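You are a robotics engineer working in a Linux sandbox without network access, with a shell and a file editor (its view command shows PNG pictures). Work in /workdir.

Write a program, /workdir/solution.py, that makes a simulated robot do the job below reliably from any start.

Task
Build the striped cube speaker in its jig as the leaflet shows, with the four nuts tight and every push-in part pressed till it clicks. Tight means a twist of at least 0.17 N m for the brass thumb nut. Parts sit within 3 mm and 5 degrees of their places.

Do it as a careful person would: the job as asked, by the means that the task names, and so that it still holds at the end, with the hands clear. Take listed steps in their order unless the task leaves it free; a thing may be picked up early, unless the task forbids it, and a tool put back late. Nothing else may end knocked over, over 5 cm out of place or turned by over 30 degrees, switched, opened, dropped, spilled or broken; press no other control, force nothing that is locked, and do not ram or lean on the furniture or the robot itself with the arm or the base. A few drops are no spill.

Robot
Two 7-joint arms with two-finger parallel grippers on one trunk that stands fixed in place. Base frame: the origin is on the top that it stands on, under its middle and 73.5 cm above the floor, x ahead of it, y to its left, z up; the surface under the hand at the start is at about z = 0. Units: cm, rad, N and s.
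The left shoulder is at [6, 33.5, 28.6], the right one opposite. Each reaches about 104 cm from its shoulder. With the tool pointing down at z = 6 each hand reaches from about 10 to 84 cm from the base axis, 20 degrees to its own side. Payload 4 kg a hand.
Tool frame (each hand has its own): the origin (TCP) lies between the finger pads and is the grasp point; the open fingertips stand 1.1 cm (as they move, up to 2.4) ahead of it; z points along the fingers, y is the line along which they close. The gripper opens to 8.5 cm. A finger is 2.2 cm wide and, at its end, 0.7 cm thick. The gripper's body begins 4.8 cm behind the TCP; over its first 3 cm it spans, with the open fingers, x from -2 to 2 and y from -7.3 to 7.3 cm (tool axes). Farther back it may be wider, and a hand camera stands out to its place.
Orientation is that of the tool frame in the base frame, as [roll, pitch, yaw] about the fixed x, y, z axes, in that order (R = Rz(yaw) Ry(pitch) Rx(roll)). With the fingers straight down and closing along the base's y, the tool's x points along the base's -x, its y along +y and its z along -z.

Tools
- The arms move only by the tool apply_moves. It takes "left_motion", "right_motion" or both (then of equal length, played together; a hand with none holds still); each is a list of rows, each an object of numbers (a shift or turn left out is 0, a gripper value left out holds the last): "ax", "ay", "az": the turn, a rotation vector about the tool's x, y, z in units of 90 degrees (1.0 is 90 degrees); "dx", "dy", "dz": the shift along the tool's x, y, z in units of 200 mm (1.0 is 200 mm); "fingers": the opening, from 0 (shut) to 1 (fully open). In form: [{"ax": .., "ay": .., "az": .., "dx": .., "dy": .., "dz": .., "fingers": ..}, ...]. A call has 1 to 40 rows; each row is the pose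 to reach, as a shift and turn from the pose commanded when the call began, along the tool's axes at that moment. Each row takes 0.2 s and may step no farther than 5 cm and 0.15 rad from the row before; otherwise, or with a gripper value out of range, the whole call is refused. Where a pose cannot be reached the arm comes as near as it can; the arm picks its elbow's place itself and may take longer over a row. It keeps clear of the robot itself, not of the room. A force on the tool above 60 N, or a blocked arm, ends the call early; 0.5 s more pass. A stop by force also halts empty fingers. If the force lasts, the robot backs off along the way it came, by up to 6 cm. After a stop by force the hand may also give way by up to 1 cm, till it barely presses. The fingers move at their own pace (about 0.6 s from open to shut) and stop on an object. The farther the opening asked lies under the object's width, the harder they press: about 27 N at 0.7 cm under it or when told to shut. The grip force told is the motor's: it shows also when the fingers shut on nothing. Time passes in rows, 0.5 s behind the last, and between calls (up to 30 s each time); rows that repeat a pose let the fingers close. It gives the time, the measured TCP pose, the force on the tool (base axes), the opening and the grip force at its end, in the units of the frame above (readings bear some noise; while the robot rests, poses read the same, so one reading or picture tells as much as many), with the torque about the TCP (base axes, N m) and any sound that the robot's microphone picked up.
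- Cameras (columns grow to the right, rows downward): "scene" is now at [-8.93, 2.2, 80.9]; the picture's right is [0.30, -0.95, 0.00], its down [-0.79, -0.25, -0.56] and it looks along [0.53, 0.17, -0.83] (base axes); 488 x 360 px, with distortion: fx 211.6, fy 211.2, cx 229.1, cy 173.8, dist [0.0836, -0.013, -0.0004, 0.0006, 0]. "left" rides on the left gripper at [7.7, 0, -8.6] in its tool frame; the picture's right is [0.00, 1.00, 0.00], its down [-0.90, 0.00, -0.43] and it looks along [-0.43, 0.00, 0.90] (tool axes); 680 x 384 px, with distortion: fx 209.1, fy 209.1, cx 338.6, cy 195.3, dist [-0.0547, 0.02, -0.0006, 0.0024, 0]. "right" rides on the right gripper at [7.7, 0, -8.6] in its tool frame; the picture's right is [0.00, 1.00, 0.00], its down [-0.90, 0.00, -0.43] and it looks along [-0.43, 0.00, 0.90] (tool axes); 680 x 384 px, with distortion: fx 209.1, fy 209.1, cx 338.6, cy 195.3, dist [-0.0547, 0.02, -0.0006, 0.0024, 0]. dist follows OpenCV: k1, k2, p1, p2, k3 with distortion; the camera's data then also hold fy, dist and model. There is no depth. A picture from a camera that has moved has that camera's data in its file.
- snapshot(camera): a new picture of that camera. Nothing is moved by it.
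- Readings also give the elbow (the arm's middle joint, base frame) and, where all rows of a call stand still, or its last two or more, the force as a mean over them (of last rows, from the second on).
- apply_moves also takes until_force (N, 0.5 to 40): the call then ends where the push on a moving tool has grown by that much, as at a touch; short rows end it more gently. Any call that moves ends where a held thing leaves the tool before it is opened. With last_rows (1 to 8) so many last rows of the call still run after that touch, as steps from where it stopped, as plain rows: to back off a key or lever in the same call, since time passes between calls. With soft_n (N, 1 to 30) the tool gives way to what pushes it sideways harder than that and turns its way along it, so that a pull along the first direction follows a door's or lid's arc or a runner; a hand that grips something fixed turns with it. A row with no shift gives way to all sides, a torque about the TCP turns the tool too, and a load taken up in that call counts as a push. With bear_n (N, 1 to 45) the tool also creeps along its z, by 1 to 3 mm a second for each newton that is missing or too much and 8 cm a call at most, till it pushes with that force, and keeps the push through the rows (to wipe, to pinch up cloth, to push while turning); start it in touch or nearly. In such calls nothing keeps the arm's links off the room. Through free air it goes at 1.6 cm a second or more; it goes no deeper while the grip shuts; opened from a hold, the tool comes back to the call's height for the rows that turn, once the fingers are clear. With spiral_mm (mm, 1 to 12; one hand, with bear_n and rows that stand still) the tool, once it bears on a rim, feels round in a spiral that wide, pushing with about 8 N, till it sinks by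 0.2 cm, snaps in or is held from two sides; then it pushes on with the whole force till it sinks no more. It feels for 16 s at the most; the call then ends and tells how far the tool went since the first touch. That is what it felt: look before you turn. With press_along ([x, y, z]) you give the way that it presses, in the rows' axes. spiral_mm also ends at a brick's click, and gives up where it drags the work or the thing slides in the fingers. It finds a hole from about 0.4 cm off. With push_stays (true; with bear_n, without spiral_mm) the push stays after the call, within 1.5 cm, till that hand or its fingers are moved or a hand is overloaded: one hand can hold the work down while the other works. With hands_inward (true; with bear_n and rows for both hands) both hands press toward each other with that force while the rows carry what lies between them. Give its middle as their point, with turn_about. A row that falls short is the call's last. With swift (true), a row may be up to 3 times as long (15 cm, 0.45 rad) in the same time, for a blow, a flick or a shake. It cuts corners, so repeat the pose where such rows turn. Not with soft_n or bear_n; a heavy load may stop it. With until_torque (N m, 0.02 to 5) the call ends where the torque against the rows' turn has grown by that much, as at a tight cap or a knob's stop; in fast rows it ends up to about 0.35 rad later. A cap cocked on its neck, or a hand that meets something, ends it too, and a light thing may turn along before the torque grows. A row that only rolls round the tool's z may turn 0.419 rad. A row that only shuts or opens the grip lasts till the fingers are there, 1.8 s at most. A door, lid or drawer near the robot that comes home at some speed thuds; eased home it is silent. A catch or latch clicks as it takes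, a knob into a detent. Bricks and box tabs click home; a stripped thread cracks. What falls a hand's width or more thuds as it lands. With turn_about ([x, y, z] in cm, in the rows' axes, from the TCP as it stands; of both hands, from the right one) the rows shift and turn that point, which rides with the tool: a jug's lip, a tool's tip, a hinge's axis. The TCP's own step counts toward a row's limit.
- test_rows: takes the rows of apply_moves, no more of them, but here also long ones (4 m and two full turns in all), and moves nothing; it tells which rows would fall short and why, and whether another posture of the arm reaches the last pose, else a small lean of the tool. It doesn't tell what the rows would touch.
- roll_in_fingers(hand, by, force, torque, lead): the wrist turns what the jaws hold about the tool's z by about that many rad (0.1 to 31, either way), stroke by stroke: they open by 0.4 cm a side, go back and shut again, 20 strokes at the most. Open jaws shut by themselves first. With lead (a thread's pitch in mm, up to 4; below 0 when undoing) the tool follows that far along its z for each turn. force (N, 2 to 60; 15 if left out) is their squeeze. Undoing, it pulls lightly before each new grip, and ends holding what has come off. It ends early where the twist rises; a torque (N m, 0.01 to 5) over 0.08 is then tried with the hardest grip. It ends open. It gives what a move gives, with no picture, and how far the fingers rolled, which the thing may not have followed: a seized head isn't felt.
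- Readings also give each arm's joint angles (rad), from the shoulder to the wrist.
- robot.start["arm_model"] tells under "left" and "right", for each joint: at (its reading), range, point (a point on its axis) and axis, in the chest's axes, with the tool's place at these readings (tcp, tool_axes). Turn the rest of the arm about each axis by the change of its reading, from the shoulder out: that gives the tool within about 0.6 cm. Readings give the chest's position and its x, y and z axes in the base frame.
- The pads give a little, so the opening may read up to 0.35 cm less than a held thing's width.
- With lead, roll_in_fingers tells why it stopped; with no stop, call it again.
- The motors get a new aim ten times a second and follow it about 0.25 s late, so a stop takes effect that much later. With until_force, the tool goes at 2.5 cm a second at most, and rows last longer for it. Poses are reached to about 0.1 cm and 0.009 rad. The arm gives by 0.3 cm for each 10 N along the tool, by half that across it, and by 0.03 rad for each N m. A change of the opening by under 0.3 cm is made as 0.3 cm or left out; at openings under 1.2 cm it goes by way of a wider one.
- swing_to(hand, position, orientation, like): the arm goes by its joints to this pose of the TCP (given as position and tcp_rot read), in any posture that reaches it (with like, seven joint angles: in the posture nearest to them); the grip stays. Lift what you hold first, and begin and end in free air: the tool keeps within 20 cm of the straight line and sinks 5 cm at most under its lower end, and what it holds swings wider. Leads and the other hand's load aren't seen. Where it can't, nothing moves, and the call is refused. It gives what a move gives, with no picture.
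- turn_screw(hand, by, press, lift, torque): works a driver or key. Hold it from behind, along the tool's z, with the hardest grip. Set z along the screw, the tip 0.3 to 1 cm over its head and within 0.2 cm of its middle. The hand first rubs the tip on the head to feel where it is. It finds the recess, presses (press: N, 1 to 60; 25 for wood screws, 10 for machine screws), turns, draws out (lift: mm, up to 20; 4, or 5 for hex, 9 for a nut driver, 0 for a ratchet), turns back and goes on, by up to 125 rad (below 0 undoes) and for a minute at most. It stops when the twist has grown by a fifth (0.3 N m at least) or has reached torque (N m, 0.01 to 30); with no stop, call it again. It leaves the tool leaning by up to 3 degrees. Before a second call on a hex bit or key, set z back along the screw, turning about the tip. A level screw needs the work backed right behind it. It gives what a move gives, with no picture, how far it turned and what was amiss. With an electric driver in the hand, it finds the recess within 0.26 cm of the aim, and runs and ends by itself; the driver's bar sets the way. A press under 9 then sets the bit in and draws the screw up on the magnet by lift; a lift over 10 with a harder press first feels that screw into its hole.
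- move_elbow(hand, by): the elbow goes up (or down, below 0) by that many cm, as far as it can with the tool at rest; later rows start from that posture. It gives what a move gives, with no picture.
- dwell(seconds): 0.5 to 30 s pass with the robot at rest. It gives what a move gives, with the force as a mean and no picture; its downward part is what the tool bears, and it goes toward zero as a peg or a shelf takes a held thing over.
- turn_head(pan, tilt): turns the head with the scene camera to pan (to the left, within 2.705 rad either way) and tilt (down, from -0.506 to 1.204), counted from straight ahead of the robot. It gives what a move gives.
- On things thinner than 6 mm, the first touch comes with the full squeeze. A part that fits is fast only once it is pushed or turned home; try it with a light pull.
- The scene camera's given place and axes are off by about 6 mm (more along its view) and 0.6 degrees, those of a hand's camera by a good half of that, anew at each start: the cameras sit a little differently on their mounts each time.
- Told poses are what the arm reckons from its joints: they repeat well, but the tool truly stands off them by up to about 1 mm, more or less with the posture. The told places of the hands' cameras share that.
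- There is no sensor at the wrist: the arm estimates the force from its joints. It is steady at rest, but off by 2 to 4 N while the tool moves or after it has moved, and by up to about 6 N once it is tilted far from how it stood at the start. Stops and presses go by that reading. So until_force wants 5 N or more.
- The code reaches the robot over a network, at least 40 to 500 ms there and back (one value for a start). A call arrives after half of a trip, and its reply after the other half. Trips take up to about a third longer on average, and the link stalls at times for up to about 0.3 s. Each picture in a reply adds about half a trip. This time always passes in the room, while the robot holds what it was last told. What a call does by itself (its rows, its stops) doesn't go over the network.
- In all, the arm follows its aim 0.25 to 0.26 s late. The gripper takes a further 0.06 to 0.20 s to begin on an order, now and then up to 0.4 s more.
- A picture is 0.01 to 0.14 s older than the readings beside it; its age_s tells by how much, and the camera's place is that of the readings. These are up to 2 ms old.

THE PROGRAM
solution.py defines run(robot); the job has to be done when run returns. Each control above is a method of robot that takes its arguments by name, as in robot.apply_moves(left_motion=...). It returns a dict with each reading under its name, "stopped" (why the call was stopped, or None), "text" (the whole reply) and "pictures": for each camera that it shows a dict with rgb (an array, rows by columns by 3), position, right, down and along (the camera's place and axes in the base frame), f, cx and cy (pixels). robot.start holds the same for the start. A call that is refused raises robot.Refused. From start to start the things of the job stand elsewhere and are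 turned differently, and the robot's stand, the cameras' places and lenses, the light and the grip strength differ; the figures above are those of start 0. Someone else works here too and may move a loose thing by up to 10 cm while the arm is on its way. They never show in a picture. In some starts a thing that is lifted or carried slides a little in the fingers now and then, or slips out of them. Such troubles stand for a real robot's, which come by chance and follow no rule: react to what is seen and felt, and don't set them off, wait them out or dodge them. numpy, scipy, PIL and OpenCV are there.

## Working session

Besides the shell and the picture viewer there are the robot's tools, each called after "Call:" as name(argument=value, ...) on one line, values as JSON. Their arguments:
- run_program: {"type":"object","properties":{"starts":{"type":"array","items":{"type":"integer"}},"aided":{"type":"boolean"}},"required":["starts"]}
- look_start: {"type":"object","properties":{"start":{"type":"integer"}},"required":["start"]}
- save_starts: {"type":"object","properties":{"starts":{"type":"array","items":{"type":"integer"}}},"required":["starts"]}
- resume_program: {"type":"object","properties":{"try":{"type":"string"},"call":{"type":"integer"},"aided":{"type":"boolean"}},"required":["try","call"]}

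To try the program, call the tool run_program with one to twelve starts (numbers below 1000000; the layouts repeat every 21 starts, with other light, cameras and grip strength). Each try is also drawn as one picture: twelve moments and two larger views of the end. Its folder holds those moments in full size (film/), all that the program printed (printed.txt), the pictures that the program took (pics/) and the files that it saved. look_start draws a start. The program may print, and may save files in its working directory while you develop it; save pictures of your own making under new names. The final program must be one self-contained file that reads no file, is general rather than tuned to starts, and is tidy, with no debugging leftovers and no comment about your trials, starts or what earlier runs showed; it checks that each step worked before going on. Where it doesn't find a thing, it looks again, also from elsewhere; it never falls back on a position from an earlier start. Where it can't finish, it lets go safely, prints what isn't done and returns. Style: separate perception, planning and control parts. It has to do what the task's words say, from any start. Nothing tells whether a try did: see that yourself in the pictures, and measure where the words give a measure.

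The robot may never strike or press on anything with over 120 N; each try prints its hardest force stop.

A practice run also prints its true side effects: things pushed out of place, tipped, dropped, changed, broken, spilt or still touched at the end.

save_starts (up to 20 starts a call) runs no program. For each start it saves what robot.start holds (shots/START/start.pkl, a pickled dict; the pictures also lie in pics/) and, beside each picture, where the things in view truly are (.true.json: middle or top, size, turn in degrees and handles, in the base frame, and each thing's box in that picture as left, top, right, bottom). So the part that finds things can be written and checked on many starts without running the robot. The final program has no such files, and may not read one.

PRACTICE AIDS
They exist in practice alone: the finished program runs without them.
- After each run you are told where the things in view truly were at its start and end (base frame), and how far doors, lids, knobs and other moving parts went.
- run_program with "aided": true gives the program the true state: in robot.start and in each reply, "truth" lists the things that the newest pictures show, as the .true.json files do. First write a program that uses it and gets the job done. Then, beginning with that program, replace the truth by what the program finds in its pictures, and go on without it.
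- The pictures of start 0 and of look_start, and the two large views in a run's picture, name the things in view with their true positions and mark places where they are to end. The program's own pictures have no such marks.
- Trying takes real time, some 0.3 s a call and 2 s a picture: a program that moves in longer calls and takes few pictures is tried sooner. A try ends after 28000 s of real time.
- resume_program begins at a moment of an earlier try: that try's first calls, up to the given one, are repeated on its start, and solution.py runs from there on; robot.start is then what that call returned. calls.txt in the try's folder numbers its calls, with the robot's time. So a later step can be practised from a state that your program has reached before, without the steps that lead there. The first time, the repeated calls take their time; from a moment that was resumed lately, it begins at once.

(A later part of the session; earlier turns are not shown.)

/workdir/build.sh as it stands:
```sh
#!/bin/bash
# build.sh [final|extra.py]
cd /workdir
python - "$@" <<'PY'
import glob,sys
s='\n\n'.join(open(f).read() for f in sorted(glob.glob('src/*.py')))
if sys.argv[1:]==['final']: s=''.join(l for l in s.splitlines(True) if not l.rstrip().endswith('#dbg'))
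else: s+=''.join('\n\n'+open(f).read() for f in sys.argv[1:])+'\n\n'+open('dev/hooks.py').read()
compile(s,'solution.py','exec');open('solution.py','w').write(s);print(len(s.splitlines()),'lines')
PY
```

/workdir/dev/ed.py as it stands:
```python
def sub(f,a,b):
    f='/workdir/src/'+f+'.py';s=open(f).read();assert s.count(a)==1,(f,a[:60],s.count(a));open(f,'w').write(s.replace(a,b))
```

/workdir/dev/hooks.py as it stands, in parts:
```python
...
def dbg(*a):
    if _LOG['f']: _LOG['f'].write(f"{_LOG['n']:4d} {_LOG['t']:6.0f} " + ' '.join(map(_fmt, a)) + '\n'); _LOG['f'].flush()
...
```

```bash
cd /workdir && cat src/80_job.py dev/hooks.py; cat dev/G.sh dev/F.sh
```

```text
# ======================================================================================
# The job: the leaflet's steps, one after another.
# ======================================================================================

ATTEMPTS = 8
PARKED = tool_pose((35, -35, 42), PI / 2), (0, -0.05, 0, 1.55, 0, 1.65, -1.5)
NUDGES = [(0, 0, 0)] + [(0.14 * np.cos(angle), 0.14 * np.sin(angle), 0) for angle in np.array([0, 3, 1, 4, 2, 5]) * PI / 3]
FREE_STROKES = 13  # a started nut runs about this far before it bears on the plate
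FAULTS = {"laid": "it doesn't sit right", "pushed": "it didn't click", "screwed": "it didn't get tight"}


class Builder(Handler):
    """Of the step in hand it keeps: the part once it has been left in the jig (placed), where that part
    was taken from (origin) or lost (lost_at), and how many sounds had been heard before (since)."""

    def __init__(self, robot):
        super().__init__(robot, Scene())
        self.other_arm = Arm(robot, "right")
        self.placed = self.origin = self.lost_at = None
        self.since = 0

    def prepare(self):
        """Clears the right arm away and surveys the bench."""
        self.other_arm.rise(PARKED[0][2, 3] - self.other_arm.pose[2, 3], ROW_SHIFT)
        self.other_arm.swing(*PARKED)
        first = survey_viewpoints(0)[0]
        self.arm.swing(first, posture(first))
        views = self.survey()
        if not self.scene.calibrate(views):
            views += self.survey()
            if not self.scene.calibrate(views):
                raise Setback("the jig wasn't found")
        self.scene.discover(views)
        if any(map(self.scene.missing, KIT)):
            dbg('second survey', [k.name for k in KIT if self.scene.missing(k)])  #dbg
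            self.scene.discover(self.survey())
        dbg('survey', [k.name for k in KIT if self.scene.missing(k)], (self.scene.camera.in_tool - CAMERA_IN_TOOL)[:3, 3], [(p.kind.name, p.pose[:2, 3].round(1).tolist()) for p in self.scene.built + self.scene.loose])  #dbg

    def find(self, kind):
        """The loose part of this kind that was lost or set down last, or else one that lies well within reach."""
        scene = self.scene
        if scene.missing(kind) and (self.lost_at is not None or not scene.lying(kind)):
            self.search(kind, scene.host.pose if self.lost_at is None else self.lost_at)
        if not scene.lying(kind):
            raise Setback("it wasn't found")
        if self.lost_at is not None and not scene.missing(kind):
            return scene.lying(kind)[0]
        return min(scene.lying(kind), key=lambda part: max(0, abs(gap_between(part.pose, pose_of(SHOULDER)) - 48) - 18))

    def pick(self, part, grasp):
        self.origin = self.lost_at = part.pose
        self.take(part, grasp)

    def place(self, step):
        """Brings a part for this step into its seat, by way of the table if it can't be gripped for that as it lies."""
        scene = self.scene
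        for _ in range(6):
            part, seat = self.find(step.kind), scene.seat(step)
            if has_dropped_in(part, seat, step.entry):
                self.placed = Part(part.kind, flat_pose(*part.pose[:2, 3], seat[2, 3], yaw_of(part.pose)))
                return scene.forget(part)
            transfer = None if isinstance(part, Fallen) else plan_transfer(part, seat, scene.obstacles(part))
            if transfer:
                dbg('transfer', part.kind.name, part.pose[:2, 3], 'merit', transfer.merit, 'drop', transfer.goal[2, 3] - seat[2, 3], 'turn', yaw_of(transfer.goal), 'at', transfer.grasp[:3, 3])  #dbg
                self.pick(part, transfer.grasp)
                return self.insert(step, transfer.goal)
            part, staging = plan_clearing(scene, part, seat)
            if not staging:
                break
            dbg('staging', part.kind.name, part.pose[:3, 3], round(np.degrees(tilt_of(part.pose))), '->', staging.goal[:3, 3], round(np.degrees(tilt_of(staging.goal))), staging.merit)  #dbg
            self.pick(part, staging.grasp)
            self.put_down(staging.goal)
            self.lost_at = staging.goal
            if part.kind is not step.kind and scene.missing(part.kind):
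                self.search(part.kind, staging.goal)
        scene.forget(*scene.lying(step.kind))
        raise Setback("no way to grip it was found")

    def insert(self, step, goal):
        """Brings the held part into its seat and leaves it there."""
        seat = self.scene.seat(step)
        if step.fixing == "screwed":
            goal = goal @ flat_pose(0, 0, 0, STROKE_YAW - yaw_and_lean(goal @ self.grasp)[0])
        hover = shifted(goal, (seat[2, 3] + step.entry + 0.4 - goal[2, 3]) * UP)
        self.travel(shifted(hover, 0.4 * UP) @ self.grasp)
        self.line_up(hover)
        gap = self.lower_to(goal, beyond=0.0 if step.kind.hole else 0.3)
        dbg('  lowered', step.kind.name, gap, self.arm.sounds[-1:])  #dbg
        if step.kind.hole:
            self.thread_on_rods(goal, hover, gap)
        elif step.fixing == "screwed":
            self.start_nut(goal, gap > step.entry - 0.08)
        else:
            self.push_in(step, goal, gap > step.entry - 0.12)

    def thread_on_rods(self, goal, hover, gap):
        for nudge in NUDGES:
            if gap < 0.4:
                self.placed = self.let_go()
                return
            self.arm.move_straight(shifted(hover, nudge) @ self.grasp, row_shift=SLOW)
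            self.line_up(shifted(hover, nudge))
            gap = self.lower_to(goal)
            dbg('  nudged', nudge, gap)  #dbg
        raise Setback("it caught on the rods")

    def start_nut(self, goal, on_rim):
        if on_rim:
            self.arm.bear_down(8, spiral_mm=2.5)
            dbg('  spiral', self.height_over(goal), self.arm.reply['stopped'])  #dbg
        start = self.held_pose
        self.arm.bear_down(6, [start @ flat_pose(0, 0, 0, -turn) @ self.grasp for turn in np.linspace(0, STROKE, 21)])
        dbg('  started', self.height_over(goal), self.arm.reply['stopped'], truth_of(Part(NUT, self.held_pose)))  #dbg
        self.placed = Part(NUT, flat_pose(*self.release(0.8).pose[:2, 3], goal[2, 3]))

    def push_in(self, step, goal, on_rim):
        force = 20 if step.fixing == "pushed" else 8
        if on_rim and not self.clicked:
            self.arm.bear_down(force, spiral_mm=3)
            dbg('  spiral', self.height_over(goal), self.arm.reply['stopped'], self.arm.sounds[-1:])  #dbg
            if self.height_over(goal) > max(step.entry - 0.1, 0.45) and not self.clicked:
                raise Setback("it didn't find its way into its seat")
        elif step.fixing == "pushed" and not self.clicked:
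            self.arm.bear_down(force)
            dbg('  bear', self.height_over(goal), self.arm.sounds[-1:])  #dbg
        self.placed = Part(self.let_go().kind, goal)

    @property
    def clicked(self):
        return self.arm.heard(CLICKS, self.since)

    def make_fast(self, step):
        """True if the placed part has clicked home or has been felt to be tight."""
        if step.fixing == "screwed":
            return self.tighten(self.placed, FREE_STROKES)
        return step.fixing == "pushed" and (self.clicked or self.press_on(self.placed))

    def inspect(self, step, aside):
        """Looks at the jig; gives the placed part as it is seen there, or None."""
        scene, kind, seat = self.scene, step.kind, self.scene.seat(step)
        views = self.look_from(viewpoints_round(scene.host.pose, aside))
        level = flat_pose(*(self.placed.pose if kind.hole else seat)[:2, 3], seat[2, 3], yaw_of(self.placed.pose))
        seen = refit(Part(kind, level), views, FREE if kind.radius > 2.7 else UPRIGHT)
        dbg('inspect', kind.name, (seen.pose - seat)[:3, 3], tilt_of(seen.pose), 'agree', agreement(seen, views), colour_share(seen, views), truth_of(seen))  #dbg
        if kind.hole:
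            self.placed = refit(Part(kind, level), views, LYING)
            quarters = round((yaw_of(level) - yaw_of(seat)) / (PI / 2))
            for part in (self.placed, seen):
                part.pose = part.pose @ flat_pose(0, 0, 0, -quarters * PI / 2)
        else:
            scene.host.pose = refit(scene.host, views, LYING, (2, 1.5)).pose
        return seen if is_shown(seen, views, 0.4) and colour_share(seen, views) > 0.25 else None

    def attempt(self, step):
        """Takes the step as far as it is still to be done, and checks it."""
        if not self.placed:
            self.place(step)
        seat, fast = self.scene.seat(step), self.make_fast(step)
        for aside in (0, 3) if step.fixing == "laid" else (0,):
            seen = self.inspect(step, aside)
            if fast or step.fixing == "laid" and seen and is_seated(seen, seat):
                return self.scene.add_built(self.placed)
            if step.fixing == "laid" and seen and not aside:
                self.press_on(seen, [10])
        if not (seen and step.fixing == "screwed"):
            self.placed, self.lost_at = None, seat
        raise Setback(FAULTS[step.fixing])

    def recover(self):
        """Leaves the hand empty and in free air."""
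        if self.held and self.arm.grips(self.held_width):
            self.arm.rise(1.5)
            return self.put_down(self.origin)
        if self.held:
            self.lost_at = self.release(PICK_SLACK).pose
        elif self.arm.squeezing:
            self.arm.set_fingers(self.arm.opening + PICK_SLACK)
        self.arm.draw_back(2.5)

    def persist(self, action):
        """Tries an action again and again, putting things right in between; raises the last setback."""
        for attempt in range(ATTEMPTS):
            try:
                if attempt:
                    self.recover()
                return action()
            except Setback as setback:
                dbg('SETBACK', setback)  #dbg
                if attempt == ATTEMPTS - 1:
                    raise

    def press_sprung_parts(self, since):
        """If a pushed part was heard to spring out, presses on them in turn till one clicks home."""
        pushed = [step.kind for step in LEAFLET if step.fixing == "pushed"]
        if self.arm.heard(POPS, since):
            any(self.press_on(part, (15, 25, 32)) for part in self.scene.built[::-1] if part.kind in pushed)

    def go_round_nuts(self):
        """Each nut that is tightened eases the others, so all are tried once more."""
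        for nut in self.scene.built:
            if nut.kind is NUT and not self.tighten(nut, 0):
                raise Setback("a nut didn't get tight")

    def carry_out(self, step):
        self.placed, self.origin, self.lost_at, self.since = None, None, None, len(self.arm.sounds)
        self.persist(lambda: self.attempt(step))
        self.persist(lambda: self.press_sprung_parts(self.since))
        if step.kind is NUT and not self.scene.unbuilt(NUT):
            self.persist(self.go_round_nuts)

    def stand_clear(self):
        if self.held or self.arm.squeezing:
            self.recover()
        self.travel(viewpoint(40, 26, 30, -PI / 2))


def run(robot):
    builder, done = Builder(robot), 0
    try:
        builder.persist(builder.prepare)
        for step in LEAFLET:
            builder.carry_out(step)
            done += 1
    except Setback as setback:
        print(f"Stopped at the {LEAFLET[done].kind.name}: {setback}.")
        print("Not done:", ", ".join(step.kind.name for step in LEAFLET[done:]))
    try:
        builder.persist(builder.stand_clear)
    except Setback as setback:
        print(f"The hand couldn't be drawn clear: {setback}.")
# ---- development hooks (stripped from the final program) ----
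import pickle as _pk, traceback as _tb
_LOG = {'f': None, 't': 0, 'n': 0, 'truth': [], 'rec': []}
_NM={'driver board':'birch driver board','front plate':'walnut front plate','battery':'battery pack','amplifier':'amplifier module','cone driver':'white cone driver','thumb nut':'brass thumb nut','tweeter':'copper dome tweeter','knob':'aluminium knob','button':'power button','grille':'round grille'}
def _fmt(a):
    if isinstance(a, np.ndarray): return str(np.round(a, 2).tolist())
    if isinstance(a, float): return f'{a:.3f}'
    return str(a)
def dbg(*a):
    if _LOG['f']: _LOG['f'].write(f"{_LOG['n']:4d} {_LOG['t']:6.0f} " + ' '.join(map(_fmt, a)) + '\n'); _LOG['f'].flush()
def truth_of(part):
    c = apply(part.pose, [0, 0, {'front plate': 1.0, 'tweeter': .9}.get(part.kind.name, part.kind.height / 2)])
    T = [t for t in _LOG['truth'] if t['name'] == _NM.get(part.kind.name, part.kind.name)]
    if not T: return ''
    t = min(T, key=lambda t: norm(c - t['centre']))
    return f"TRUTH-est {np.round(t['centre'] - c, 2).tolist()} yaw {t['yaw']} tilt {t['tilt']}"
class _Spy:
    def __init__(s, r): s.r = r; s.start = r.start; s.Refused = r.Refused
    def __getattr__(s, n):
        def f(**k):
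            try: r = getattr(s.r, n)(**k)
            except s.r.Refused as e:
                _LOG['rec'].append((n, k, str(e))); dbg('   # REFUSED', n, e); raise
            _LOG['n'] += 1; _LOG['t'] = r.get('time', _LOG['t'])
            if r.get('truth'):
                _LOG['truth'] = r['truth']
                for t in r['truth']:
                    K = _LOG.setdefault('known', {}).setdefault(t['name'], [])
                    d = min((np.array(t['centre']) - c for c in K), key=norm, default=None)
                    if d is None or norm(d) > .12:
                        K.append(np.array(t['centre']))
                        if d is not None and _LOG['n'] > 27 and t['centre'][2] < 3 and norm(np.array(t['centre'][:2]) - _LOG.get('p', [0, 0])[:2]) > (7 if 'ring' in t['name'] or 'board' in t['name'] or 'plate' in t['name'] else 1) or t['tilt'] > 10: dbg('MOVED', t['name'], t['centre'], d, 'tilt', t['tilt'])
            if 'left_position' in r: _LOG['p'] = r['left_position']
            q = dict(r); q['pictures'] = {c: {a: b for a, b in p.items() if a != 'rgb'} for c, p in (r.get('pictures') or {}).items()}
            _LOG['rec'].append((n, k, q))
            if n != 'snapshot' and 'left_position' in r:
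                o = {a: (len(b) if a.endswith('motion') else b) for a, b in k.items() if a not in ('press_along', 'like', 'hand', 'position', 'orientation')}
                dbg('   #', n[:5], *[f'{a[:7]}={b}' for a, b in o.items()], r['left_position'], 'w', r['left_opening'], 'F', r['left_contact_force'], 'T', r['left_torque'][2], 'q', np.array(r['left_joint angles']), r.get('heard') or '', (r['stopped'] or '')[:130])
            return r
        return f
_run = run
def run(robot):
    global print
    _LOG.update(f=open('log.txt', 'w'), rec=[('start', {}, {k: v for k, v in robot.start.items() if k != 'pictures'})], n=0)
    import builtins
    print = lambda *a: (dbg('PRINT', *a), builtins.print(*[str(x)[:150] for x in a]))
    try: _run(_Spy(robot))
    except Exception: dbg(_tb.format_exc()); builtins.print(_tb.format_exc()[-500:])
    finally: _pk.dump(_LOG['rec'], open('rec.pkl', 'wb'))
#!/bin/bash
# G.sh run pattern [from to]
grep -E '^ *[0-9]+ +[0-9]+ ' /workdir/runs/$1/log.txt | awk -v a=${3:-0} -v b=${4:-99999} '$1>=a && $1<=b' | grep -E -- "$2" | sed 's/, /,/g; s/TRUTH-est/T/; s/stopped in row//; s/(left hand)//; s/the force on the tool changed.*/FORCE/; s/left_mo=//; s/  */ /g; s/; the commanded pose.*//' | { if [ -z "$Q" ]; then sed 's/ q \[[^]]*\]//'; else cat; fi; } | cut -c1-${W:-170}
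F () 
{ 
    W=170 dev/G.sh $1 'DROP|made out|SETBACK|FAILED|staging|gone|UNW|press' $2 $3 | sed 's/^ //; s/row [0-9]* [0-9]* //; s/ v \[[^]]*\] jig \[[^]]*\]//; s/yaw [-0-9.]* //; s/made out/mo/; s/SETBACK/SB/; s/\(\.[0-9]\)[0-9]*/\1/g' | cut -d' ' -f1,3- | grep -v 'slipped' | awk '{ if ($2=="mo") { for(i=1;i<=NF;i++) if ($i=="ev" && $(i+1)<15) next } print }' | cut -c1-120
}
```

```bash
cd /workdir && cp -r src dev/src_ctx6 && cd dev && python - <<'E'
from ed import sub
sub('60_arm','''    """A step didn't go as planned, and is to be taken up afresh."""

''','''    """A step didn't go as planned, and is to be taken up afresh."""


TROUBLES = (Setback, ArithmeticError, LookupError, RuntimeError, ValueError, cv2.error)  # the others: a fit broke down

''')
sub('80_job','''            except Setback as setback:
                dbg('SETBACK', setback)  #dbg
''','''            except TROUBLES as setback:
                dbg('SETBACK', setback, '' if isinstance(setback, Setback) else 'CRASH ' + _tb.format_exc())  #dbg
''')
sub('80_job','''    except Setback as setback:
        print(f"Stopped''','''    except TROUBLES as setback:
        print(f"Stopped''')
sub('80_job','''    except Setback as setback:
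        print(f"The hand''','''    except TROUBLES as setback:
        print(f"The hand''')
E
cd .. && ./build.sh && ls runs | tail -20
```

```text
2234 lines
017_start25
017_start27
017_start28
017_start29
017_start38
018_start0
018_start10
018_start13
018_start3
019_start3
020_start12
020_start3
021_start1
021_start5
021_start7
022_start44
022_start46
022_start48
023_start44
023_start48
```

Call:
run_program(starts=[51,52,53,54,55,56,57,58], aided=true)

```text
start 51: the program ran to its end; ended at 1639 s after 689 calls; force stops 0; side effects: none; picture: runs/024_start51/film.png
truly, at the start (base frame, cm): felt damper middle [27.4, 23.6, 2.0], turned -179.0 degrees; birch ring middle [94.6, 26.7, 1.0], turned -178.0 degrees; walnut ring middle [79.4, 26.1, 1.0], turned 173.0 degrees; birch ring middle [76.3, 9.2, 1.0], turned 177.0 degrees; walnut ring middle [96.0, 10.5, 1.0], turned 177.0 degrees; birch driver board middle [41.7, 11.2, 0.8], turned 171.0 degrees; white cone driver middle [60.8, 31.9, 1.8], turned 163.0 degrees; walnut front plate middle [26.8, 13.8, 1.0], turned 178.0 degrees; battery pack middle [43.2, 22.9, 1.1], turned 162.0 degrees; amplifier module middle [38.0, 28.3, 1.1], turned -168.0 degrees; port tube middle [34.7, 23.0, 2.4], turned 161.0 degrees; brass thumb nut middle [45.1, 35.6, 0.7], turned 153.0 degrees; brass thumb nut middle [44.8, 29.9, 0.7], turned 161.0 degrees; brass thumb nut middle [33.4, 27.5, 0.7], turned 174.0 degrees; brass thumb nut middle [28.7, 28.8, 0.7], turned -180.0 degrees; copper dome tweeter middle [21.0, 27.0, 0.9], turned 149.0 degrees
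truly, at the end (base frame, cm): birch ring middle [57.0, 12.0, 6.3], turned -180.0 degrees; walnut ring middle [57.0, 12.0, 4.4], turned -180.0 degrees; birch ring middle [57.0, 12.0, 2.5], turned -180.0 degrees; walnut ring middle [57.0, 12.0, 8.2], turned -180.0 degrees; birch driver board middle [57.0, 12.0, 10.0], turned 180.0 degrees; walnut front plate middle [57.0, 12.0, 11.8], turned 180.0 degrees; brass thumb nut middle [52.4, 16.6, 12.7], turned 49.0 degrees; brass thumb nut middle [61.6, 16.7, 12.7], turned 76.0 degrees; brass thumb nut middle [52.4, 7.4, 12.7], turned -65.0 degrees; brass thumb nut middle [61.6, 7.5, 12.7], turned 137.0 degrees; copper dome tweeter middle [57.0, 7.5, 12.5], turned 135.0 degrees; aluminium knob middle [52.4, 12.1, 12.8], turned -173.0 degrees; aluminium knob middle [61.6, 12.0, 12.8], turned -135.0 degrees; power button middle [57.0, 16.6, 12.6], turned 145.0 degrees; round grille middle [57.0, 12.0, 12.3], turned 162.0 degrees; walnut speaker back middle [57.0, 12.0, 6.4], turned -180.0 degrees

start 52: the program ran to its end; ended at 1716 s after 715 calls; force stops 0; side effects: none; picture: runs/024_start52/film.png
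truly, at the start (base frame, cm): felt damper middle [22.8, 26.8, 2.0], turned -162.0 degrees; birch ring middle [94.6, 27.5, 1.0], turned 175.0 degrees; walnut ring middle [76.4, 28.0, 1.0], turned 164.0 degrees; birch ring middle [75.1, 10.4, 1.0], turned 171.0 degrees; walnut ring middle [91.8, 12.0, 1.0], turned 178.0 degrees; birch driver board middle [39.2, 9.7, 0.8], turned 177.0 degrees; white cone driver middle [61.3, 26.6, 1.8], turned 165.0 degrees; walnut front plate middle [22.8, 8.5, 1.0], turned -174.0 degrees; battery pack middle [42.7, 22.8, 1.1], turned 148.0 degrees; amplifier module middle [36.8, 23.7, 1.1], turned -176.0 degrees; port tube middle [29.5, 27.9, 2.4], turned -168.0 degrees; brass thumb nut middle [56.4, 34.3, 0.7], turned -168.0 degrees; brass thumb nut middle [43.1, 32.6, 0.7], turned 158.0 degrees; brass thumb nut middle [32.5, 19.3, 0.7], turned 177.0 degrees; brass thumb nut middle [34.6, 30.5, 0.7], turned -151.0 degrees; copper dome tweeter middle [29.6, 33.7, 0.9], turned 167.0 degrees
truly, at the end (base frame, cm): birch ring middle [56.9, 11.9, 6.3], turned 180.0 degrees; walnut ring middle [56.9, 11.9, 4.4], turned 180.0 degrees; birch ring middle [56.9, 11.9, 2.5], turned 179.0 degrees; walnut ring middle [56.9, 11.9, 8.2], turned 180.0 degrees; birch driver board middle [57.0, 12.0, 10.0], turned 179.0 degrees; walnut front plate middle [57.0, 12.0, 11.8], turned 180.0 degrees; brass thumb nut middle [61.6, 16.6, 12.7], turned 102.0 degrees; brass thumb nut middle [52.4, 7.4, 12.7], turned -112.0 degrees; brass thumb nut middle [52.4, 16.6, 12.7], turned -95.0 degrees; brass thumb nut middle [61.6, 7.4, 12.7], turned 145.0 degrees; copper dome tweeter middle [57.0, 7.5, 12.5], turned 150.0 degrees; aluminium knob middle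 [61.6, 12.0, 12.8], turned -138.0 degrees; aluminium knob middle [52.4, 12.1, 12.8], turned 179.0 degrees; power button middle [57.1, 16.6, 12.6], turned -174.0 degrees; round grille middle [57.0, 12.0, 12.3], turned 144.0 degrees; walnut speaker back middle [57.0, 12.0, 6.4], turned 180.0 degrees

start 53: the program ran to its end; ended at 1930 s after 773 calls; force stops 0; side effects: none; picture: runs/024_start53/film.png
truly, at the start (base frame, cm): felt damper middle [23.5, 23.8, 2.0], turned 154.0 degrees; birch ring middle [92.4, 26.8, 1.0], turned -163.0 degrees; walnut ring middle [76.7, 31.0, 1.0], turned 177.0 degrees; birch ring middle [73.7, 15.6, 1.0], turned -171.0 degrees; walnut ring middle [93.0, 10.7, 1.0], turned 172.0 degrees; birch driver board middle [42.3, 12.6, 0.8], turned 175.0 degrees; white cone driver middle [61.1, 30.9, 1.8], turned 165.0 degrees; walnut front plate middle [22.1, 12.8, 1.0], turned -169.0 degrees; battery pack middle [44.7, 25.2, 1.1], turned -154.0 degrees; amplifier module middle [32.7, 18.3, 1.1], turned 166.0 degrees; port tube middle [35.4, 25.6, 2.4], turned 164.0 degrees; brass thumb nut middle [42.9, 35.1, 0.7], turned 178.0 degrees; brass thumb nut middle [39.7, 30.0, 0.7], turned -172.0 degrees; brass thumb nut middle [33.7, 33.7, 0.7], turned -172.0 degrees; brass thumb nut middle [28.3, 27.9, 0.7], turned 176.0 degrees; copper dome tweeter middle [16.6, 22.5, 0.9], turned 164.0 degrees
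truly, at the end (base frame, cm): birch ring middle [56.9, 11.9, 6.3], turned 179.0 degrees; walnut ring middle [56.9, 11.9, 4.4], turned 179.0 degrees; birch ring middle [56.9, 11.9, 2.5], turned 180.0 degrees; walnut ring middle [56.9, 11.9, 8.2], turned 179.0 degrees; birch driver board middle [57.0, 12.0, 10.0], turned 180.0 degrees; white cone driver middle [57.0, 12.0, 9.8], turned 149.0 degrees; walnut front plate middle [57.0, 12.1, 11.8], turned 179.0 degrees; brass thumb nut middle [52.4, 16.6, 12.7], turned -98.0 degrees; brass thumb nut middle [61.6, 16.6, 12.7], turned 72.0 degrees; brass thumb nut middle [52.4, 7.4, 12.7], turned -84.0 degrees; brass thumb nut middle [61.6, 7.4, 12.7], turned 94.0 degrees; copper dome tweeter middle [16.6, 22.5, 0.9], turned 164.0 degrees; aluminium knob middle [52.4, 12.1, 12.8], turned -177.0 degrees; aluminium knob middle [17.2, 31.2, 0.8], turned 163.0 degrees; power button middle [57.1, 16.7, 12.6], turned -160.0 degrees; round grille middle [51.3, 26.9, 0.6], turned 179.0 degrees
Stopped at the knob: the fingers didn't close on it.
Not done: knob, tweeter, grille

start 54: the program ran to its end; ended at 1643 s after 716 calls; force stops 0; side effects: none; picture: runs/024_start54/film.png
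truly, at the start (base frame, cm): felt damper middle [32.0, 29.9, 2.0], turned 155.0 degrees; birch ring middle [90.7, 29.2, 1.0], turned -171.0 degrees; walnut ring middle [75.5, 31.6, 1.0], turned 178.0 degrees; birch ring middle [74.6, 14.7, 1.0], turned 180.0 degrees; walnut ring middle [96.8, 10.9, 1.0], turned -169.0 degrees; birch driver board middle [36.6, 12.1, 0.8], turned 175.0 degrees; white cone driver middle [62.1, 26.8, 1.8], turned -153.0 degrees; walnut front plate middle [18.1, 13.2, 1.0], turned -166.0 degrees; battery pack middle [47.1, 16.3, 1.1], turned 174.0 degrees; amplifier module middle [35.9, 23.0, 1.1], turned 176.0 degrees; port tube middle [30.8, 21.9, 2.4], turned -146.0 degrees; brass thumb nut middle [45.2, 29.9, 0.7], turned 174.0 degrees; brass thumb nut middle [38.9, 35.6, 0.7], turned -161.0 degrees; brass thumb nut middle [40.2, 29.8, 0.7], turned 175.0 degrees; brass thumb nut middle [27.9, 36.0, 0.7], turned -174.0 degrees; copper dome tweeter middle [21.5, 23.0, 0.9], turned 169.0 degrees
truly, at the end (base frame, cm): birch ring middle [57.0, 11.9, 6.3], turned -180.0 degrees; walnut ring middle [57.0, 11.9, 4.4], turned -180.0 degrees; birch ring middle [57.0, 11.9, 2.5], turned 180.0 degrees; walnut ring middle [57.0, 11.9, 8.2], turned 180.0 degrees; birch driver board middle [57.1, 12.0, 10.0], turned 180.0 degrees; walnut front plate middle [57.1, 12.0, 11.8], turned 180.0 degrees; brass thumb nut middle [52.5, 7.4, 12.7], turned -70.0 degrees; brass thumb nut middle [52.5, 16.6, 12.7], turned -119.0 degrees; brass thumb nut middle [61.7, 16.6, 12.7], turned 91.0 degrees; brass thumb nut middle [61.7, 7.4, 12.7], turned 94.0 degrees; copper dome tweeter middle [57.1, 7.5, 12.5], turned 154.0 degrees; aluminium knob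 middle [52.5, 12.0, 12.8], turned -167.0 degrees; aluminium knob middle [61.7, 12.0, 12.8], turned 161.0 degrees; power button middle [57.1, 16.6, 12.6], turned 152.0 degrees; round grille middle [57.1, 12.0, 12.3], turned 160.0 degrees; walnut speaker back middle [57.1, 12.0, 6.4], turned -180.0 degrees

start 55: the program ran to its end; ended at 1673 s after 746 calls; force stops 0; side effects: none; picture: runs/024_start55/film.png
truly, at the start (base frame, cm): felt damper middle [32.2, 20.8, 2.0], turned 180.0 degrees; birch ring middle [98.0, 27.2, 1.0], turned -175.0 degrees; walnut ring middle [83.3, 27.0, 1.0], turned 173.0 degrees; birch ring middle [79.0, 11.8, 1.0], turned 180.0 degrees; walnut ring middle [93.6, 11.1, 1.0], turned 179.0 degrees; birch driver board middle [43.2, 10.5, 0.8], turned 167.0 degrees; white cone driver middle [67.2, 25.6, 1.8], turned -169.0 degrees; walnut front plate middle [27.5, 11.2, 1.0], turned 175.0 degrees; battery pack middle [51.4, 21.9, 1.1], turned -167.0 degrees; amplifier module middle [42.3, 24.7, 1.1], turned -159.0 degrees; port tube middle [37.9, 26.1, 2.4], turned 180.0 degrees; brass thumb nut middle [48.9, 30.0, 0.7], turned 169.0 degrees; brass thumb nut middle [45.2, 36.0, 0.7], turned 160.0 degrees; brass thumb nut middle [38.3, 32.2, 0.7], turned -165.0 degrees; brass thumb nut middle [32.0, 33.8, 0.7], turned 175.0 degrees; copper dome tweeter middle [37.6, 36.4, 0.9], turned -175.0 degrees
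truly, at the end (base frame, cm): birch ring middle [62.0, 11.9, 6.3], turned 180.0 degrees; walnut ring middle [62.1, 11.9, 4.4], turned -90.0 degrees; birch ring middle [62.1, 12.0, 2.5], turned 90.0 degrees; walnut ring middle [62.0, 11.9, 8.2], turned 180.0 degrees; birch driver board middle [62.0, 12.0, 10.0], turned 180.0 degrees; walnut front plate middle [62.0, 12.0, 11.8], turned 180.0 degrees; brass thumb nut middle [57.4, 7.4, 12.7], turned -144.0 degrees; brass thumb nut middle [57.5, 16.6, 12.7], turned -137.0 degrees; brass thumb nut middle [66.7, 16.6, 12.7], turned -127.0 degrees; brass thumb nut middle [66.6, 7.4, 12.7], turned 167.0 degrees; copper dome tweeter middle [62.0, 7.5, 12.5], turned 169.0 degrees; aluminium knob middle [66.6, 12.0, 12.8], turned 166.0 degrees; aluminium knob middle [57.4, 12.0, 12.8], turned -160.0 degrees; power button middle [62.1, 16.6, 12.6], turned 167.0 degrees; round grille middle [62.0, 12.0, 12.3], turned 165.0 degrees; walnut speaker back middle [62.0, 12.0, 6.4], turned 180.0 degrees

start 56: the program ran to its end; ended at 1704 s after 700 calls; force stops 0; side effects: none; picture: runs/024_start56/film.png
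truly, at the start (base frame, cm): felt damper middle [28.8, 20.6, 2.0], turned -153.0 degrees; birch ring middle [92.7, 27.1, 1.0], turned 165.0 degrees; walnut ring middle [76.2, 30.2, 1.0], turned 173.0 degrees; birch ring middle [76.5, 9.6, 1.0], turned 180.0 degrees; walnut ring middle [95.0, 11.6, 1.0], turned 175.0 degrees; birch driver board middle [36.8, 8.6, 0.8], turned 171.0 degrees; white cone driver middle [63.8, 24.4, 1.8], turned -144.0 degrees; walnut front plate middle [21.8, 10.4, 1.0], turned -175.0 degrees; battery pack middle [46.8, 24.3, 1.1], turned -176.0 degrees; amplifier module middle [36.8, 27.0, 1.1], turned -175.0 degrees; port tube middle [34.3, 21.5, 2.4], turned 171.0 degrees; brass thumb nut middle [45.4, 34.1, 0.7], turned 160.0 degrees; brass thumb nut middle [41.8, 23.4, 0.7], turned 176.0 degrees; brass thumb nut middle [39.8, 32.9, 0.7], turned -157.0 degrees; brass thumb nut middle [30.5, 34.2, 0.7], turned 152.0 degrees; copper dome tweeter middle [20.7, 26.4, 0.9], turned 172.0 degrees
truly, at the end (base frame, cm): birch ring middle [57.0, 11.9, 6.3], turned 180.0 degrees; walnut ring middle [57.0, 11.9, 4.4], turned 180.0 degrees; birch ring middle [57.0, 11.9, 2.5], turned 180.0 degrees; walnut ring middle [57.0, 11.9, 8.2], turned 180.0 degrees; birch driver board middle [57.0, 11.9, 10.0], turned 180.0 degrees; walnut front plate middle [57.0, 12.0, 11.8], turned 180.0 degrees; brass thumb nut middle [52.4, 7.4, 12.7], turned -109.0 degrees; brass thumb nut middle [52.5, 16.6, 12.7], turned 151.0 degrees; brass thumb nut middle [61.7, 16.6, 12.7], turned 114.0 degrees; brass thumb nut middle [61.6, 7.4, 12.7], turned 60.0 degrees; copper dome tweeter middle [57.0, 7.5, 12.5], turned 158.0 degrees; aluminium knob middle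 [52.4, 12.0, 12.8], turned 173.0 degrees; aluminium knob middle [61.6, 11.9, 12.8], turned -133.0 degrees; power button middle [57.0, 16.6, 12.6], turned -152.0 degrees; round grille middle [57.0, 12.0, 12.3], turned -176.0 degrees; walnut speaker back middle [57.0, 12.0, 6.4], turned 180.0 degrees

start 57: the program ran to its end; ended at 1636 s after 693 calls; force stops 0; side effects: none; picture: runs/024_start57/film.png
truly, at the start (base frame, cm): felt damper middle [29.5, 24.1, 2.0], turned -178.0 degrees; birch ring middle [98.1, 27.8, 1.0], turned -166.0 degrees; walnut ring middle [79.5, 28.1, 1.0], turned 180.0 degrees; birch ring middle [79.9, 13.3, 1.0], turned 175.0 degrees; walnut ring middle [97.0, 12.1, 1.0], turned 170.0 degrees; birch driver board middle [47.5, 13.4, 0.8], turned 179.0 degrees; white cone driver middle [66.9, 27.3, 1.8], turned -165.0 degrees; walnut front plate middle [25.9, 13.8, 1.0], turned 171.0 degrees; battery pack middle [49.8, 25.2, 1.1], turned -172.0 degrees; amplifier module middle [45.3, 26.3, 1.1], turned -175.0 degrees; port tube middle [39.4, 24.5, 2.4], turned 164.0 degrees; brass thumb nut middle [48.9, 31.6, 0.7], turned -175.0 degrees; brass thumb nut middle [43.8, 32.2, 0.7], turned -165.0 degrees; brass thumb nut middle [38.3, 35.5, 0.7], turned -168.0 degrees; brass thumb nut middle [38.8, 29.9, 0.7], turned -161.0 degrees; copper dome tweeter middle [30.4, 35.1, 0.9], turned -147.0 degrees
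truly, at the end (base frame, cm): birch ring middle [61.9, 11.9, 6.3], turned 180.0 degrees; walnut ring middle [61.9, 12.0, 4.4], turned 180.0 degrees; birch ring middle [61.9, 12.0, 2.5], turned 180.0 degrees; walnut ring middle [61.9, 11.9, 8.2], turned 180.0 degrees; birch driver board middle [62.0, 12.0, 10.0], turned 180.0 degrees; walnut front plate middle [62.0, 12.0, 11.8], turned 180.0 degrees; brass thumb nut middle [66.5, 7.4, 12.7], turned -79.0 degrees; brass thumb nut middle [57.3, 7.4, 12.7], turned -66.0 degrees; brass thumb nut middle [66.5, 16.6, 12.7], turned -159.0 degrees; brass thumb nut middle [57.3, 16.6, 12.7], turned 132.0 degrees; copper dome tweeter middle [62.0, 7.5, 12.5], turned -163.0 degrees; aluminium knob middle [57.4, 12.0, 12.8], turned -154.0 degrees; aluminium knob middle [66.6, 12.0, 12.8], turned 162.0 degrees; power button middle [62.0, 16.6, 12.6], turned 177.0 degrees; round grille middle [62.0, 12.0, 12.3], turned 141.0 degrees; walnut speaker back middle [61.9, 12.0, 6.4], turned 180.0 degrees

start 58: the program ran to its end; ended at 1818 s after 738 calls; force stops 0; side effects: none; picture: runs/024_start58/film.png
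truly, at the start (base frame, cm): felt damper middle [26.6, 32.0, 2.0], turned -163.0 degrees; birch ring middle [96.4, 28.8, 1.0], turned 156.0 degrees; walnut ring middle [79.4, 28.0, 1.0], turned 172.0 degrees; birch ring middle [75.8, 11.6, 1.0], turned 176.0 degrees; walnut ring middle [95.8, 12.8, 1.0], turned 179.0 degrees; birch driver board middle [38.5, 11.8, 0.8], turned -176.0 degrees; white cone driver middle [61.5, 26.1, 1.8], turned 150.0 degrees; walnut front plate middle [19.5, 10.1, 1.0], turned 175.0 degrees; battery pack middle [44.0, 23.6, 1.1], turned -174.0 degrees; amplifier module middle [48.2, 18.8, 1.1], turned -176.0 degrees; port tube middle [39.4, 23.4, 2.4], turned -169.0 degrees; brass thumb nut middle [45.0, 33.7, 0.7], turned -167.0 degrees; brass thumb nut middle [39.3, 29.2, 0.7], turned -171.0 degrees; brass thumb nut middle [33.8, 34.5, 0.7], turned 155.0 degrees; brass thumb nut middle [40.0, 33.6, 0.7], turned 164.0 degrees; copper dome tweeter middle [18.9, 25.0, 0.9], turned 158.0 degrees
truly, at the end (base frame, cm): birch ring middle [57.0, 12.0, 6.3], turned 180.0 degrees; walnut ring middle [57.0, 12.0, 4.4], turned 180.0 degrees; birch ring middle [57.0, 11.9, 2.5], turned 180.0 degrees; walnut ring middle [57.0, 11.9, 8.2], turned 179.0 degrees; birch driver board middle [57.0, 11.9, 10.0], turned 179.0 degrees; walnut front plate middle [57.1, 12.0, 11.8], turned -180.0 degrees; brass thumb nut middle [52.4, 7.4, 12.7], turned -90.0 degrees; brass thumb nut middle [61.7, 16.6, 12.7], turned -92.0 degrees; brass thumb nut middle [61.6, 7.4, 12.7], turned 157.0 degrees; brass thumb nut middle [52.5, 16.6, 12.7], turned -146.0 degrees; copper dome tweeter middle [57.1, 7.5, 12.5], turned 144.0 degrees; aluminium knob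 middle [52.5, 11.9, 12.8], turned -146.0 degrees; aluminium knob middle [61.7, 12.0, 12.8], turned -133.0 degrees; power button middle [57.1, 16.6, 12.6], turned -161.0 degrees; round grille middle [57.1, 12.0, 12.3], turned 160.0 degrees; walnut speaker back middle [57.0, 12.0, 6.4], turned 180.0 degrees
```

```bash
cd /workdir; for s in 51 52 53 54 55 56 57 58; do echo "== $s"; W=130 dev/G.sh 024_start$s 'SETBACK|staging|gone|UNW|made out|second|MOVED|nudged|spiral' | cut -c1-130 | head -${N:-14}; done
```

```text
== 51
 64 142 MOVED amplifier module [54.5,12.1,2.1] [0.1,0.1,-0.1] tilt 0
 72 157 staging felt damper [27.37,23.63,0.0] 0 -> [38.0,30.5,0.0] 0 2.889
 148 283 MOVED battery pack [59.6,12.0,2.1] [-0.1,-0.1,0.0] tilt 0
 156 297 staging birch ring [94.71,26.8,0.01] 0 -> [82.0,27.5,0.0] 0 2.315
 165 315 MOVED birch ring [82.0,27.6,2.3] [-12.6,1.0,-0.3] tilt 0
 184 344 MOVED amplifier module [54.4,11.9,2.1] [0.0,-0.1,-0.1] tilt 0
 191 357 staging walnut ring [96.12,10.6,-0.0] 0 -> [82.0,21.5,0.0] 0 2.110
 200 374 MOVED walnut ring [82.0,21.7,2.2] [2.6,-4.4,-0.2] tilt 0
 295 562 MOVED amplifier module [54.3,12.0,2.1] [-0.1,0.1,0.0] tilt 0
 311 650 MOVED battery pack [59.5,11.9,2.1] [-0.1,-0.1,0.0] tilt 0
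 377 905 MOVED battery pack [59.5,12.1,2.1] [-0.1,0.1,0.0] tilt 0
 451 1134 staging thumb nut [28.69,28.8,0.0] 0 -> [34.0,27.5,0.0] 0 2.932
 459 1146 MOVED brass thumb nut [34.0,27.4,1.9] [0.6,0.0,-0.4] tilt 0
 577 1469 staging knob [30.72,34.11,-0.0] 0 -> [36.0,33.5,0.0] 0 2.932
== 52
 65 151 MOVED amplifier module [54.4,11.9,2.1] [-0.1,-0.1,0.0] tilt 0
 72 165 staging felt damper [22.85,26.85,-0.0] 0 -> [38.0,26.0,0.0] 0 2.648
 109 230 MOVED battery pack [59.6,12.0,2.4] [0.0,0.0,0.2] tilt 0
 153 310 staging birch ring [94.66,27.52,0.0] 0 -> [82.0,27.5,0.0] 0 2.315
 162 328 MOVED birch ring [82.0,27.6,2.2] [-12.6,0.1,0.0] tilt 0
 189 372 staging walnut ring [91.92,12.07,-0.0] 0 -> [80.0,14.0,0.0] 0 2.321
 198 390 MOVED walnut ring [80.0,14.1,2.2] [-11.8,2.1,1.2] tilt 0
 217 418 MOVED battery pack [59.5,12.0,2.1] [-0.1,0.0,-0.1] tilt 0
 217 418 MOVED amplifier module [54.3,12.0,2.1] [-0.1,0.1,0.0] tilt 0
 293 557 MOVED battery pack [59.6,11.9,2.1] [0.0,-0.1,-0.1] tilt 0
 378 909 MOVED battery pack [59.5,12.1,2.3] [-0.1,0.1,0.1] tilt 1
 378 909 MOVED amplifier module [54.3,12.1,2.2] [0.0,0.1,0.1] tilt 1
 379 911 MOVED battery pack [59.6,12.1,2.1] [0.0,0.1,-0.1] tilt 0
 379 911 MOVED amplifier module [54.4,12.1,2.1] [-0.1,0.1,0.0] tilt 0
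== 53
 62 148 MOVED amplifier module [54.4,12.0,2.3] [0.0,-0.1,0.2] tilt 0
 69 162 staging felt damper [23.49,23.85,0.0] 0 -> [32.0,18.5,0.0] 0 2.787
 156 321 staging birch ring [92.45,26.73,0.0] 0 -> [82.0,26.0,0.0] 0 2.496
 164 338 MOVED birch ring [82.0,26.1,2.3] [-10.4,-0.7,1.3] tilt 0
 185 380 staging walnut ring [93.02,10.66,-0.0] 0 -> [80.0,14.0,0.0] 0 2.302
 194 398 MOVED walnut ring [80.0,14.1,2.1] [-13.0,3.4,1.1] tilt 0
 291 594 MOVED amplifier module [54.3,12.0,2.1] [-0.1,-0.1,0.0] tilt 0
 316 717 MOVED battery pack [59.5,11.9,2.1] [-0.1,-0.1,0.0] tilt 0
 372 931 MOVED battery pack [59.5,12.1,2.3] [-0.1,0.1,0.0] tilt 1
 372 931 MOVED amplifier module [54.3,12.1,2.2] [0.0,0.1,0.1] tilt 1
 377 942 MOVED battery pack [59.5,12.1,2.1] [-0.1,0.1,0.0] tilt 0
 407 1024 MOVED amplifier module [54.4,11.9,2.1] [-0.1,-0.1,0.0] tilt 0
 445 1175 staging thumb nut [28.27,27.91,0.0] 0 -> [34.0,27.5,0.0] 0 2.802
 453 1188 MOVED brass thumb nut [33.9,27.5,1.9] [5.6,-0.4,-0.4] tilt 2
== 54
 51 120 staging battery [47.09,16.15,0.0] 0 -> [42.0,23.0,0.0] 0 1.331
 59 132 MOVED battery pack [42.0,23.1,2.3] [-5.2,6.8,-0.3] tilt 0
 104 204 MOVED amplifier module [54.4,11.9,2.1] [0.0,-0.1,-0.1] tilt 0
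 104 204 # apply 6 bear_n=8 spiral_=3 [57.11,14.23,6.55] w 2.120 F [1.7,0.7,0.0] T -0.110 6 : it sank and bears again,or is held f
 104 204 spiral 0.243 6 : it sank and bears again,or is held from two sides
 123 247 MOVED battery pack [59.6,11.9,2.1] [0.0,-0.1,-0.1] tilt 0
 123 247 # apply 6 bear_n=20 spiral_=3 [56.95,9.42,6.41] w 1.840 F [1.5,-3.1,7.9] T -0.010 
 123 247 spiral -0.035 None ['']
 139 271 MOVED birch ring [80.2,13.5,1.0] [5.6,-1.2,0.0] tilt 0
 140 273 MOVED birch ring [80.2,13.4,0.9] [0.0,-0.1,-0.1] tilt 0
 140 273 SETBACK the fingers met something on their way down 
 154 300 made out birch ring [80.26,13.36,0.95] tilt 0 fill 0.723 ev 611.659 agree 0.908 T [-0.06,0.04,0.05] yaw 180.0 tilt 0
 193 374 staging birch ring [90.77,29.16,0.0] 0 -> [82.0,29.0,0.0] 0 2.513
 202 389 MOVED birch ring [82.0,29.1,2.2] [-8.7,-0.1,1.2] tilt 0
== 55
 62 143 MOVED amplifier module [59.3,12.0,2.1] [-0.1,0.0,-0.1] tilt 0
 62 143 # apply 6 bear_n=20 spiral_=3 [64.54,12.02,4.56] w 1.800 F [-0.6,-0.1,1.5] T 0.260 snap 6 : it sank and bears again,or is 
 62 143 spiral 0.022 6 : it sank and bears again,or is held from two sides
 113 222 SETBACK a move ended 12.4 cm short; 9 : the held thing left the tool
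 128 253 made out birch ring [73.65,10.12,1.89] tilt 7 fill 0.714 ev 582.532 agree 0.940 T [-0.05,-0.02,-0.09] yaw -162.0 tilt 7
 128 253 staging birch ring [73.54,10.12,0.95] 7 -> [78.0,11.81,1.17] 11 0.668
 136 273 MOVED birch ring [78.0,11.9,3.2] [-1.1,0.1,0.8] tilt 12
 138 274 MOVED birch ring [78.0,11.9,2.1] [0.0,0.0,-1.1] tilt 12
 154 306 made out birch ring [78.09,11.72,0.95] tilt 0 fill 0.796 ev 709.747 agree 0.888 T [-0.09,-0.02,0.05] yaw -90.0 tilt 0
 168 340 MOVED battery pack [64.6,11.9,2.1] [0.1,-0.1,0.0] tilt 0
 168 340 MOVED amplifier module [59.4,11.9,2.1] [0.0,-0.1,-0.1] tilt 0
 199 394 staging birch ring [98.07,27.33,0.0] 0 -> [82.0,27.5,0.0] 0 2.137
 208 410 MOVED birch ring [81.9,27.6,2.1] [2.8,15.8,-0.3] tilt 1
 233 449 staging walnut ring [93.67,11.16,-0.0] 0 -> [82.0,23.0,0.0] 0 2.278
== 56
 84 187 MOVED battery pack [59.6,11.9,2.1] [-0.1,-0.1,0.0] tilt 0
 84 187 MOVED amplifier module [54.4,11.9,2.1] [0.0,-0.1,-0.1] tilt 0
 85 196 # apply 6 bear_n=8 spiral_=3 [57.12,14.24,6.3] w 2.090 F [-1.3,-0.2,-1.8] T -0.080 6 : it sank and bears again,or is held 
 85 196 spiral 0.021 6 : it sank and bears again,or is held from two sides
 104 242 # apply 6 bear_n=20 spiral_=3 [57.1,9.24,6.58] w 1.860 F [1.6,4.2,2.5] T 0.020 
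 104 242 spiral 0.072 None ['']
 155 332 staging birch ring [92.78,27.05,0.0] 0 -> [82.0,27.5,0.0] 0 2.329
 164 350 MOVED birch ring [81.9,27.7,2.2] [-10.8,0.7,-0.3] tilt 1
 190 394 staging walnut ring [95.17,11.47,0.0] 0 -> [82.0,21.5,0.0] 0 2.128
 199 412 MOVED walnut ring [81.8,21.7,2.2] [5.6,-8.5,-0.2] tilt 0
 289 567 MOVED battery pack [59.6,12.1,2.1] [-0.1,0.1,0.0] tilt 0
 296 595 MOVED battery pack [59.5,12.0,2.1] [-0.1,0.1,0.0] tilt 0
 296 595 MOVED amplifier module [54.3,12.0,2.1] [-0.1,0.1,0.0] tilt 0
 306 646 MOVED amplifier module [54.4,12.1,2.1] [0.0,0.1,-0.1] tilt 0
== 57
 40 111 # apply 6 bear_n=20 spiral_=3 [59.34,12.18,4.48] w 2.000 F [-1.5,1.1,3.3] T 0.000 snap 6 : it sank and bears again,or is h
 40 111 spiral -0.022 6 : it sank and bears again,or is held from two sides
 163 311 staging birch ring [98.15,27.83,-0.0] 0 -> [82.0,27.5,0.0] 0 2.140
 172 327 MOVED birch ring [81.9,27.5,2.1] [1.9,14.1,-0.4] tilt 0
 195 366 staging walnut ring [96.98,12.1,-0.0] 0 -> [82.0,23.0,0.0] 0 2.104
 204 384 MOVED walnut ring [81.9,23.0,2.2] [2.4,-5.1,-0.3] tilt 0
 297 542 MOVED battery pack [64.7,12.0,2.1] [0.1,0.0,-0.1] tilt 0
 302 568 MOVED amplifier module [59.5,11.9,2.1] [0.1,-0.1,0.0] tilt 0
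 362 780 MOVED battery pack [64.6,12.1,2.1] [0.0,0.1,-0.1] tilt 0
 363 785 MOVED amplifier module [59.3,12.1,2.1] [-0.1,0.1,0.0] tilt 0
 422 1010 MOVED battery pack [64.6,11.9,2.1] [0.0,-0.1,-0.1] tilt 0
 496 1278 MOVED battery pack [64.5,12.0,2.1] [-0.1,-0.1,0.0] tilt 0
 570 1435 staging knob [29.82,29.98,0.0] 0 -> [34.0,27.5,0.0] 0 2.897
 607 1490 staging knob [24.92,35.07,0.0] 0 -> [34.0,27.5,0.0] 0 2.751
== 58
 71 166 staging felt damper [26.67,32.11,0.0] 0 -> [34.0,27.5,0.0] 0 2.792
 74 172 MOVED felt damper [23.3,32.9,2.0] [-3.3,0.9,0.0] tilt 0
 75 175 MOVED felt damper [20.8,33.5,2.0] [-2.5,0.6,0.0] tilt 0
 78 178 SETBACK the fingers didn't close on it 
 92 210 made out felt damper [20.82,33.58,2.0] tilt 0 fill 0.739 ev 184.489 agree 0.858 T [-0.02,-0.08,0.0] yaw -164.0 tilt 0
 92 210 staging felt damper [20.82,33.58,-0.0] 0 -> [34.0,27.5,0.0] 0 2.466
 137 290 MOVED amplifier module [54.4,12.1,2.1] [0.0,0.1,-0.1] tilt 0
 183 374 staging birch ring [96.5,29.04,0.01] 0 -> [82.0,29.0,0.0] 0 2.259
 192 393 MOVED birch ring [81.9,28.9,2.2] [-14.5,0.0,-0.3] tilt 1
 218 438 staging walnut ring [95.94,12.96,-0.0] 0 -> [82.0,21.5,0.0] 0 2.130
 227 456 MOVED walnut ring [81.8,21.5,2.1] [2.4,-6.5,-0.4] tilt 0
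 291 569 SETBACK a move ended 0.1 cm short; 3 : the held thing left the tool
 307 601 made out front plate [19.21,10.22,0.6] tilt 0 fill 0.745 ev 635.364 agree 0.949 T [-0.01,-0.02,0.0] yaw 176.0 tilt 0
 370 817 MOVED amplifier module [54.3,11.9,2.1] [-0.1,-0.1,-0.1] tilt 0
```

```bash
cd /workdir && W=200 dev/G.sh 024_start55 'transfer (birch|walnut) ring|staging'
```

```text
 105 212 transfer birch ring [79.11,11.89] merit 1.218 drop 1.200 turn 0.003 at [-5.34,0.0,3.1]
 128 253 staging birch ring [73.54,10.12,0.95] 7 -> [78.0,11.81,1.17] 11 0.668
 154 306 transfer birch ring [78.09,11.72] merit 1.150 drop 1.200 turn 0.003 at [5.34,-0.0,3.1]
 176 354 transfer walnut ring [83.41,27.11] merit 0.374 drop 0.000 turn 1.569 at [-0.34,5.34,3.05]
 199 394 staging birch ring [98.07,27.33,0.0] 0 -> [82.0,27.5,0.0] 0 2.137
 211 413 transfer birch ring [82.05,27.43] merit 1.498 drop 0.000 turn 0.003 at [-5.34,0.0,3.1]
 233 449 staging walnut ring [93.67,11.16,-0.0] 0 -> [82.0,23.0,0.0] 0 2.278
 245 469 transfer walnut ring [82.04,23.01] merit 1.498 drop 0.000 turn 0.003 at [-5.34,0.0,3.1]
 637 1513 staging knob [27.99,29.48,-0.0] 0 -> [34.0,27.5,0.0] 0 2.902
 666 1555 staging knob [22.22,24.52,0.0] 0 -> [32.0,21.5,0.0] 0 2.666
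```

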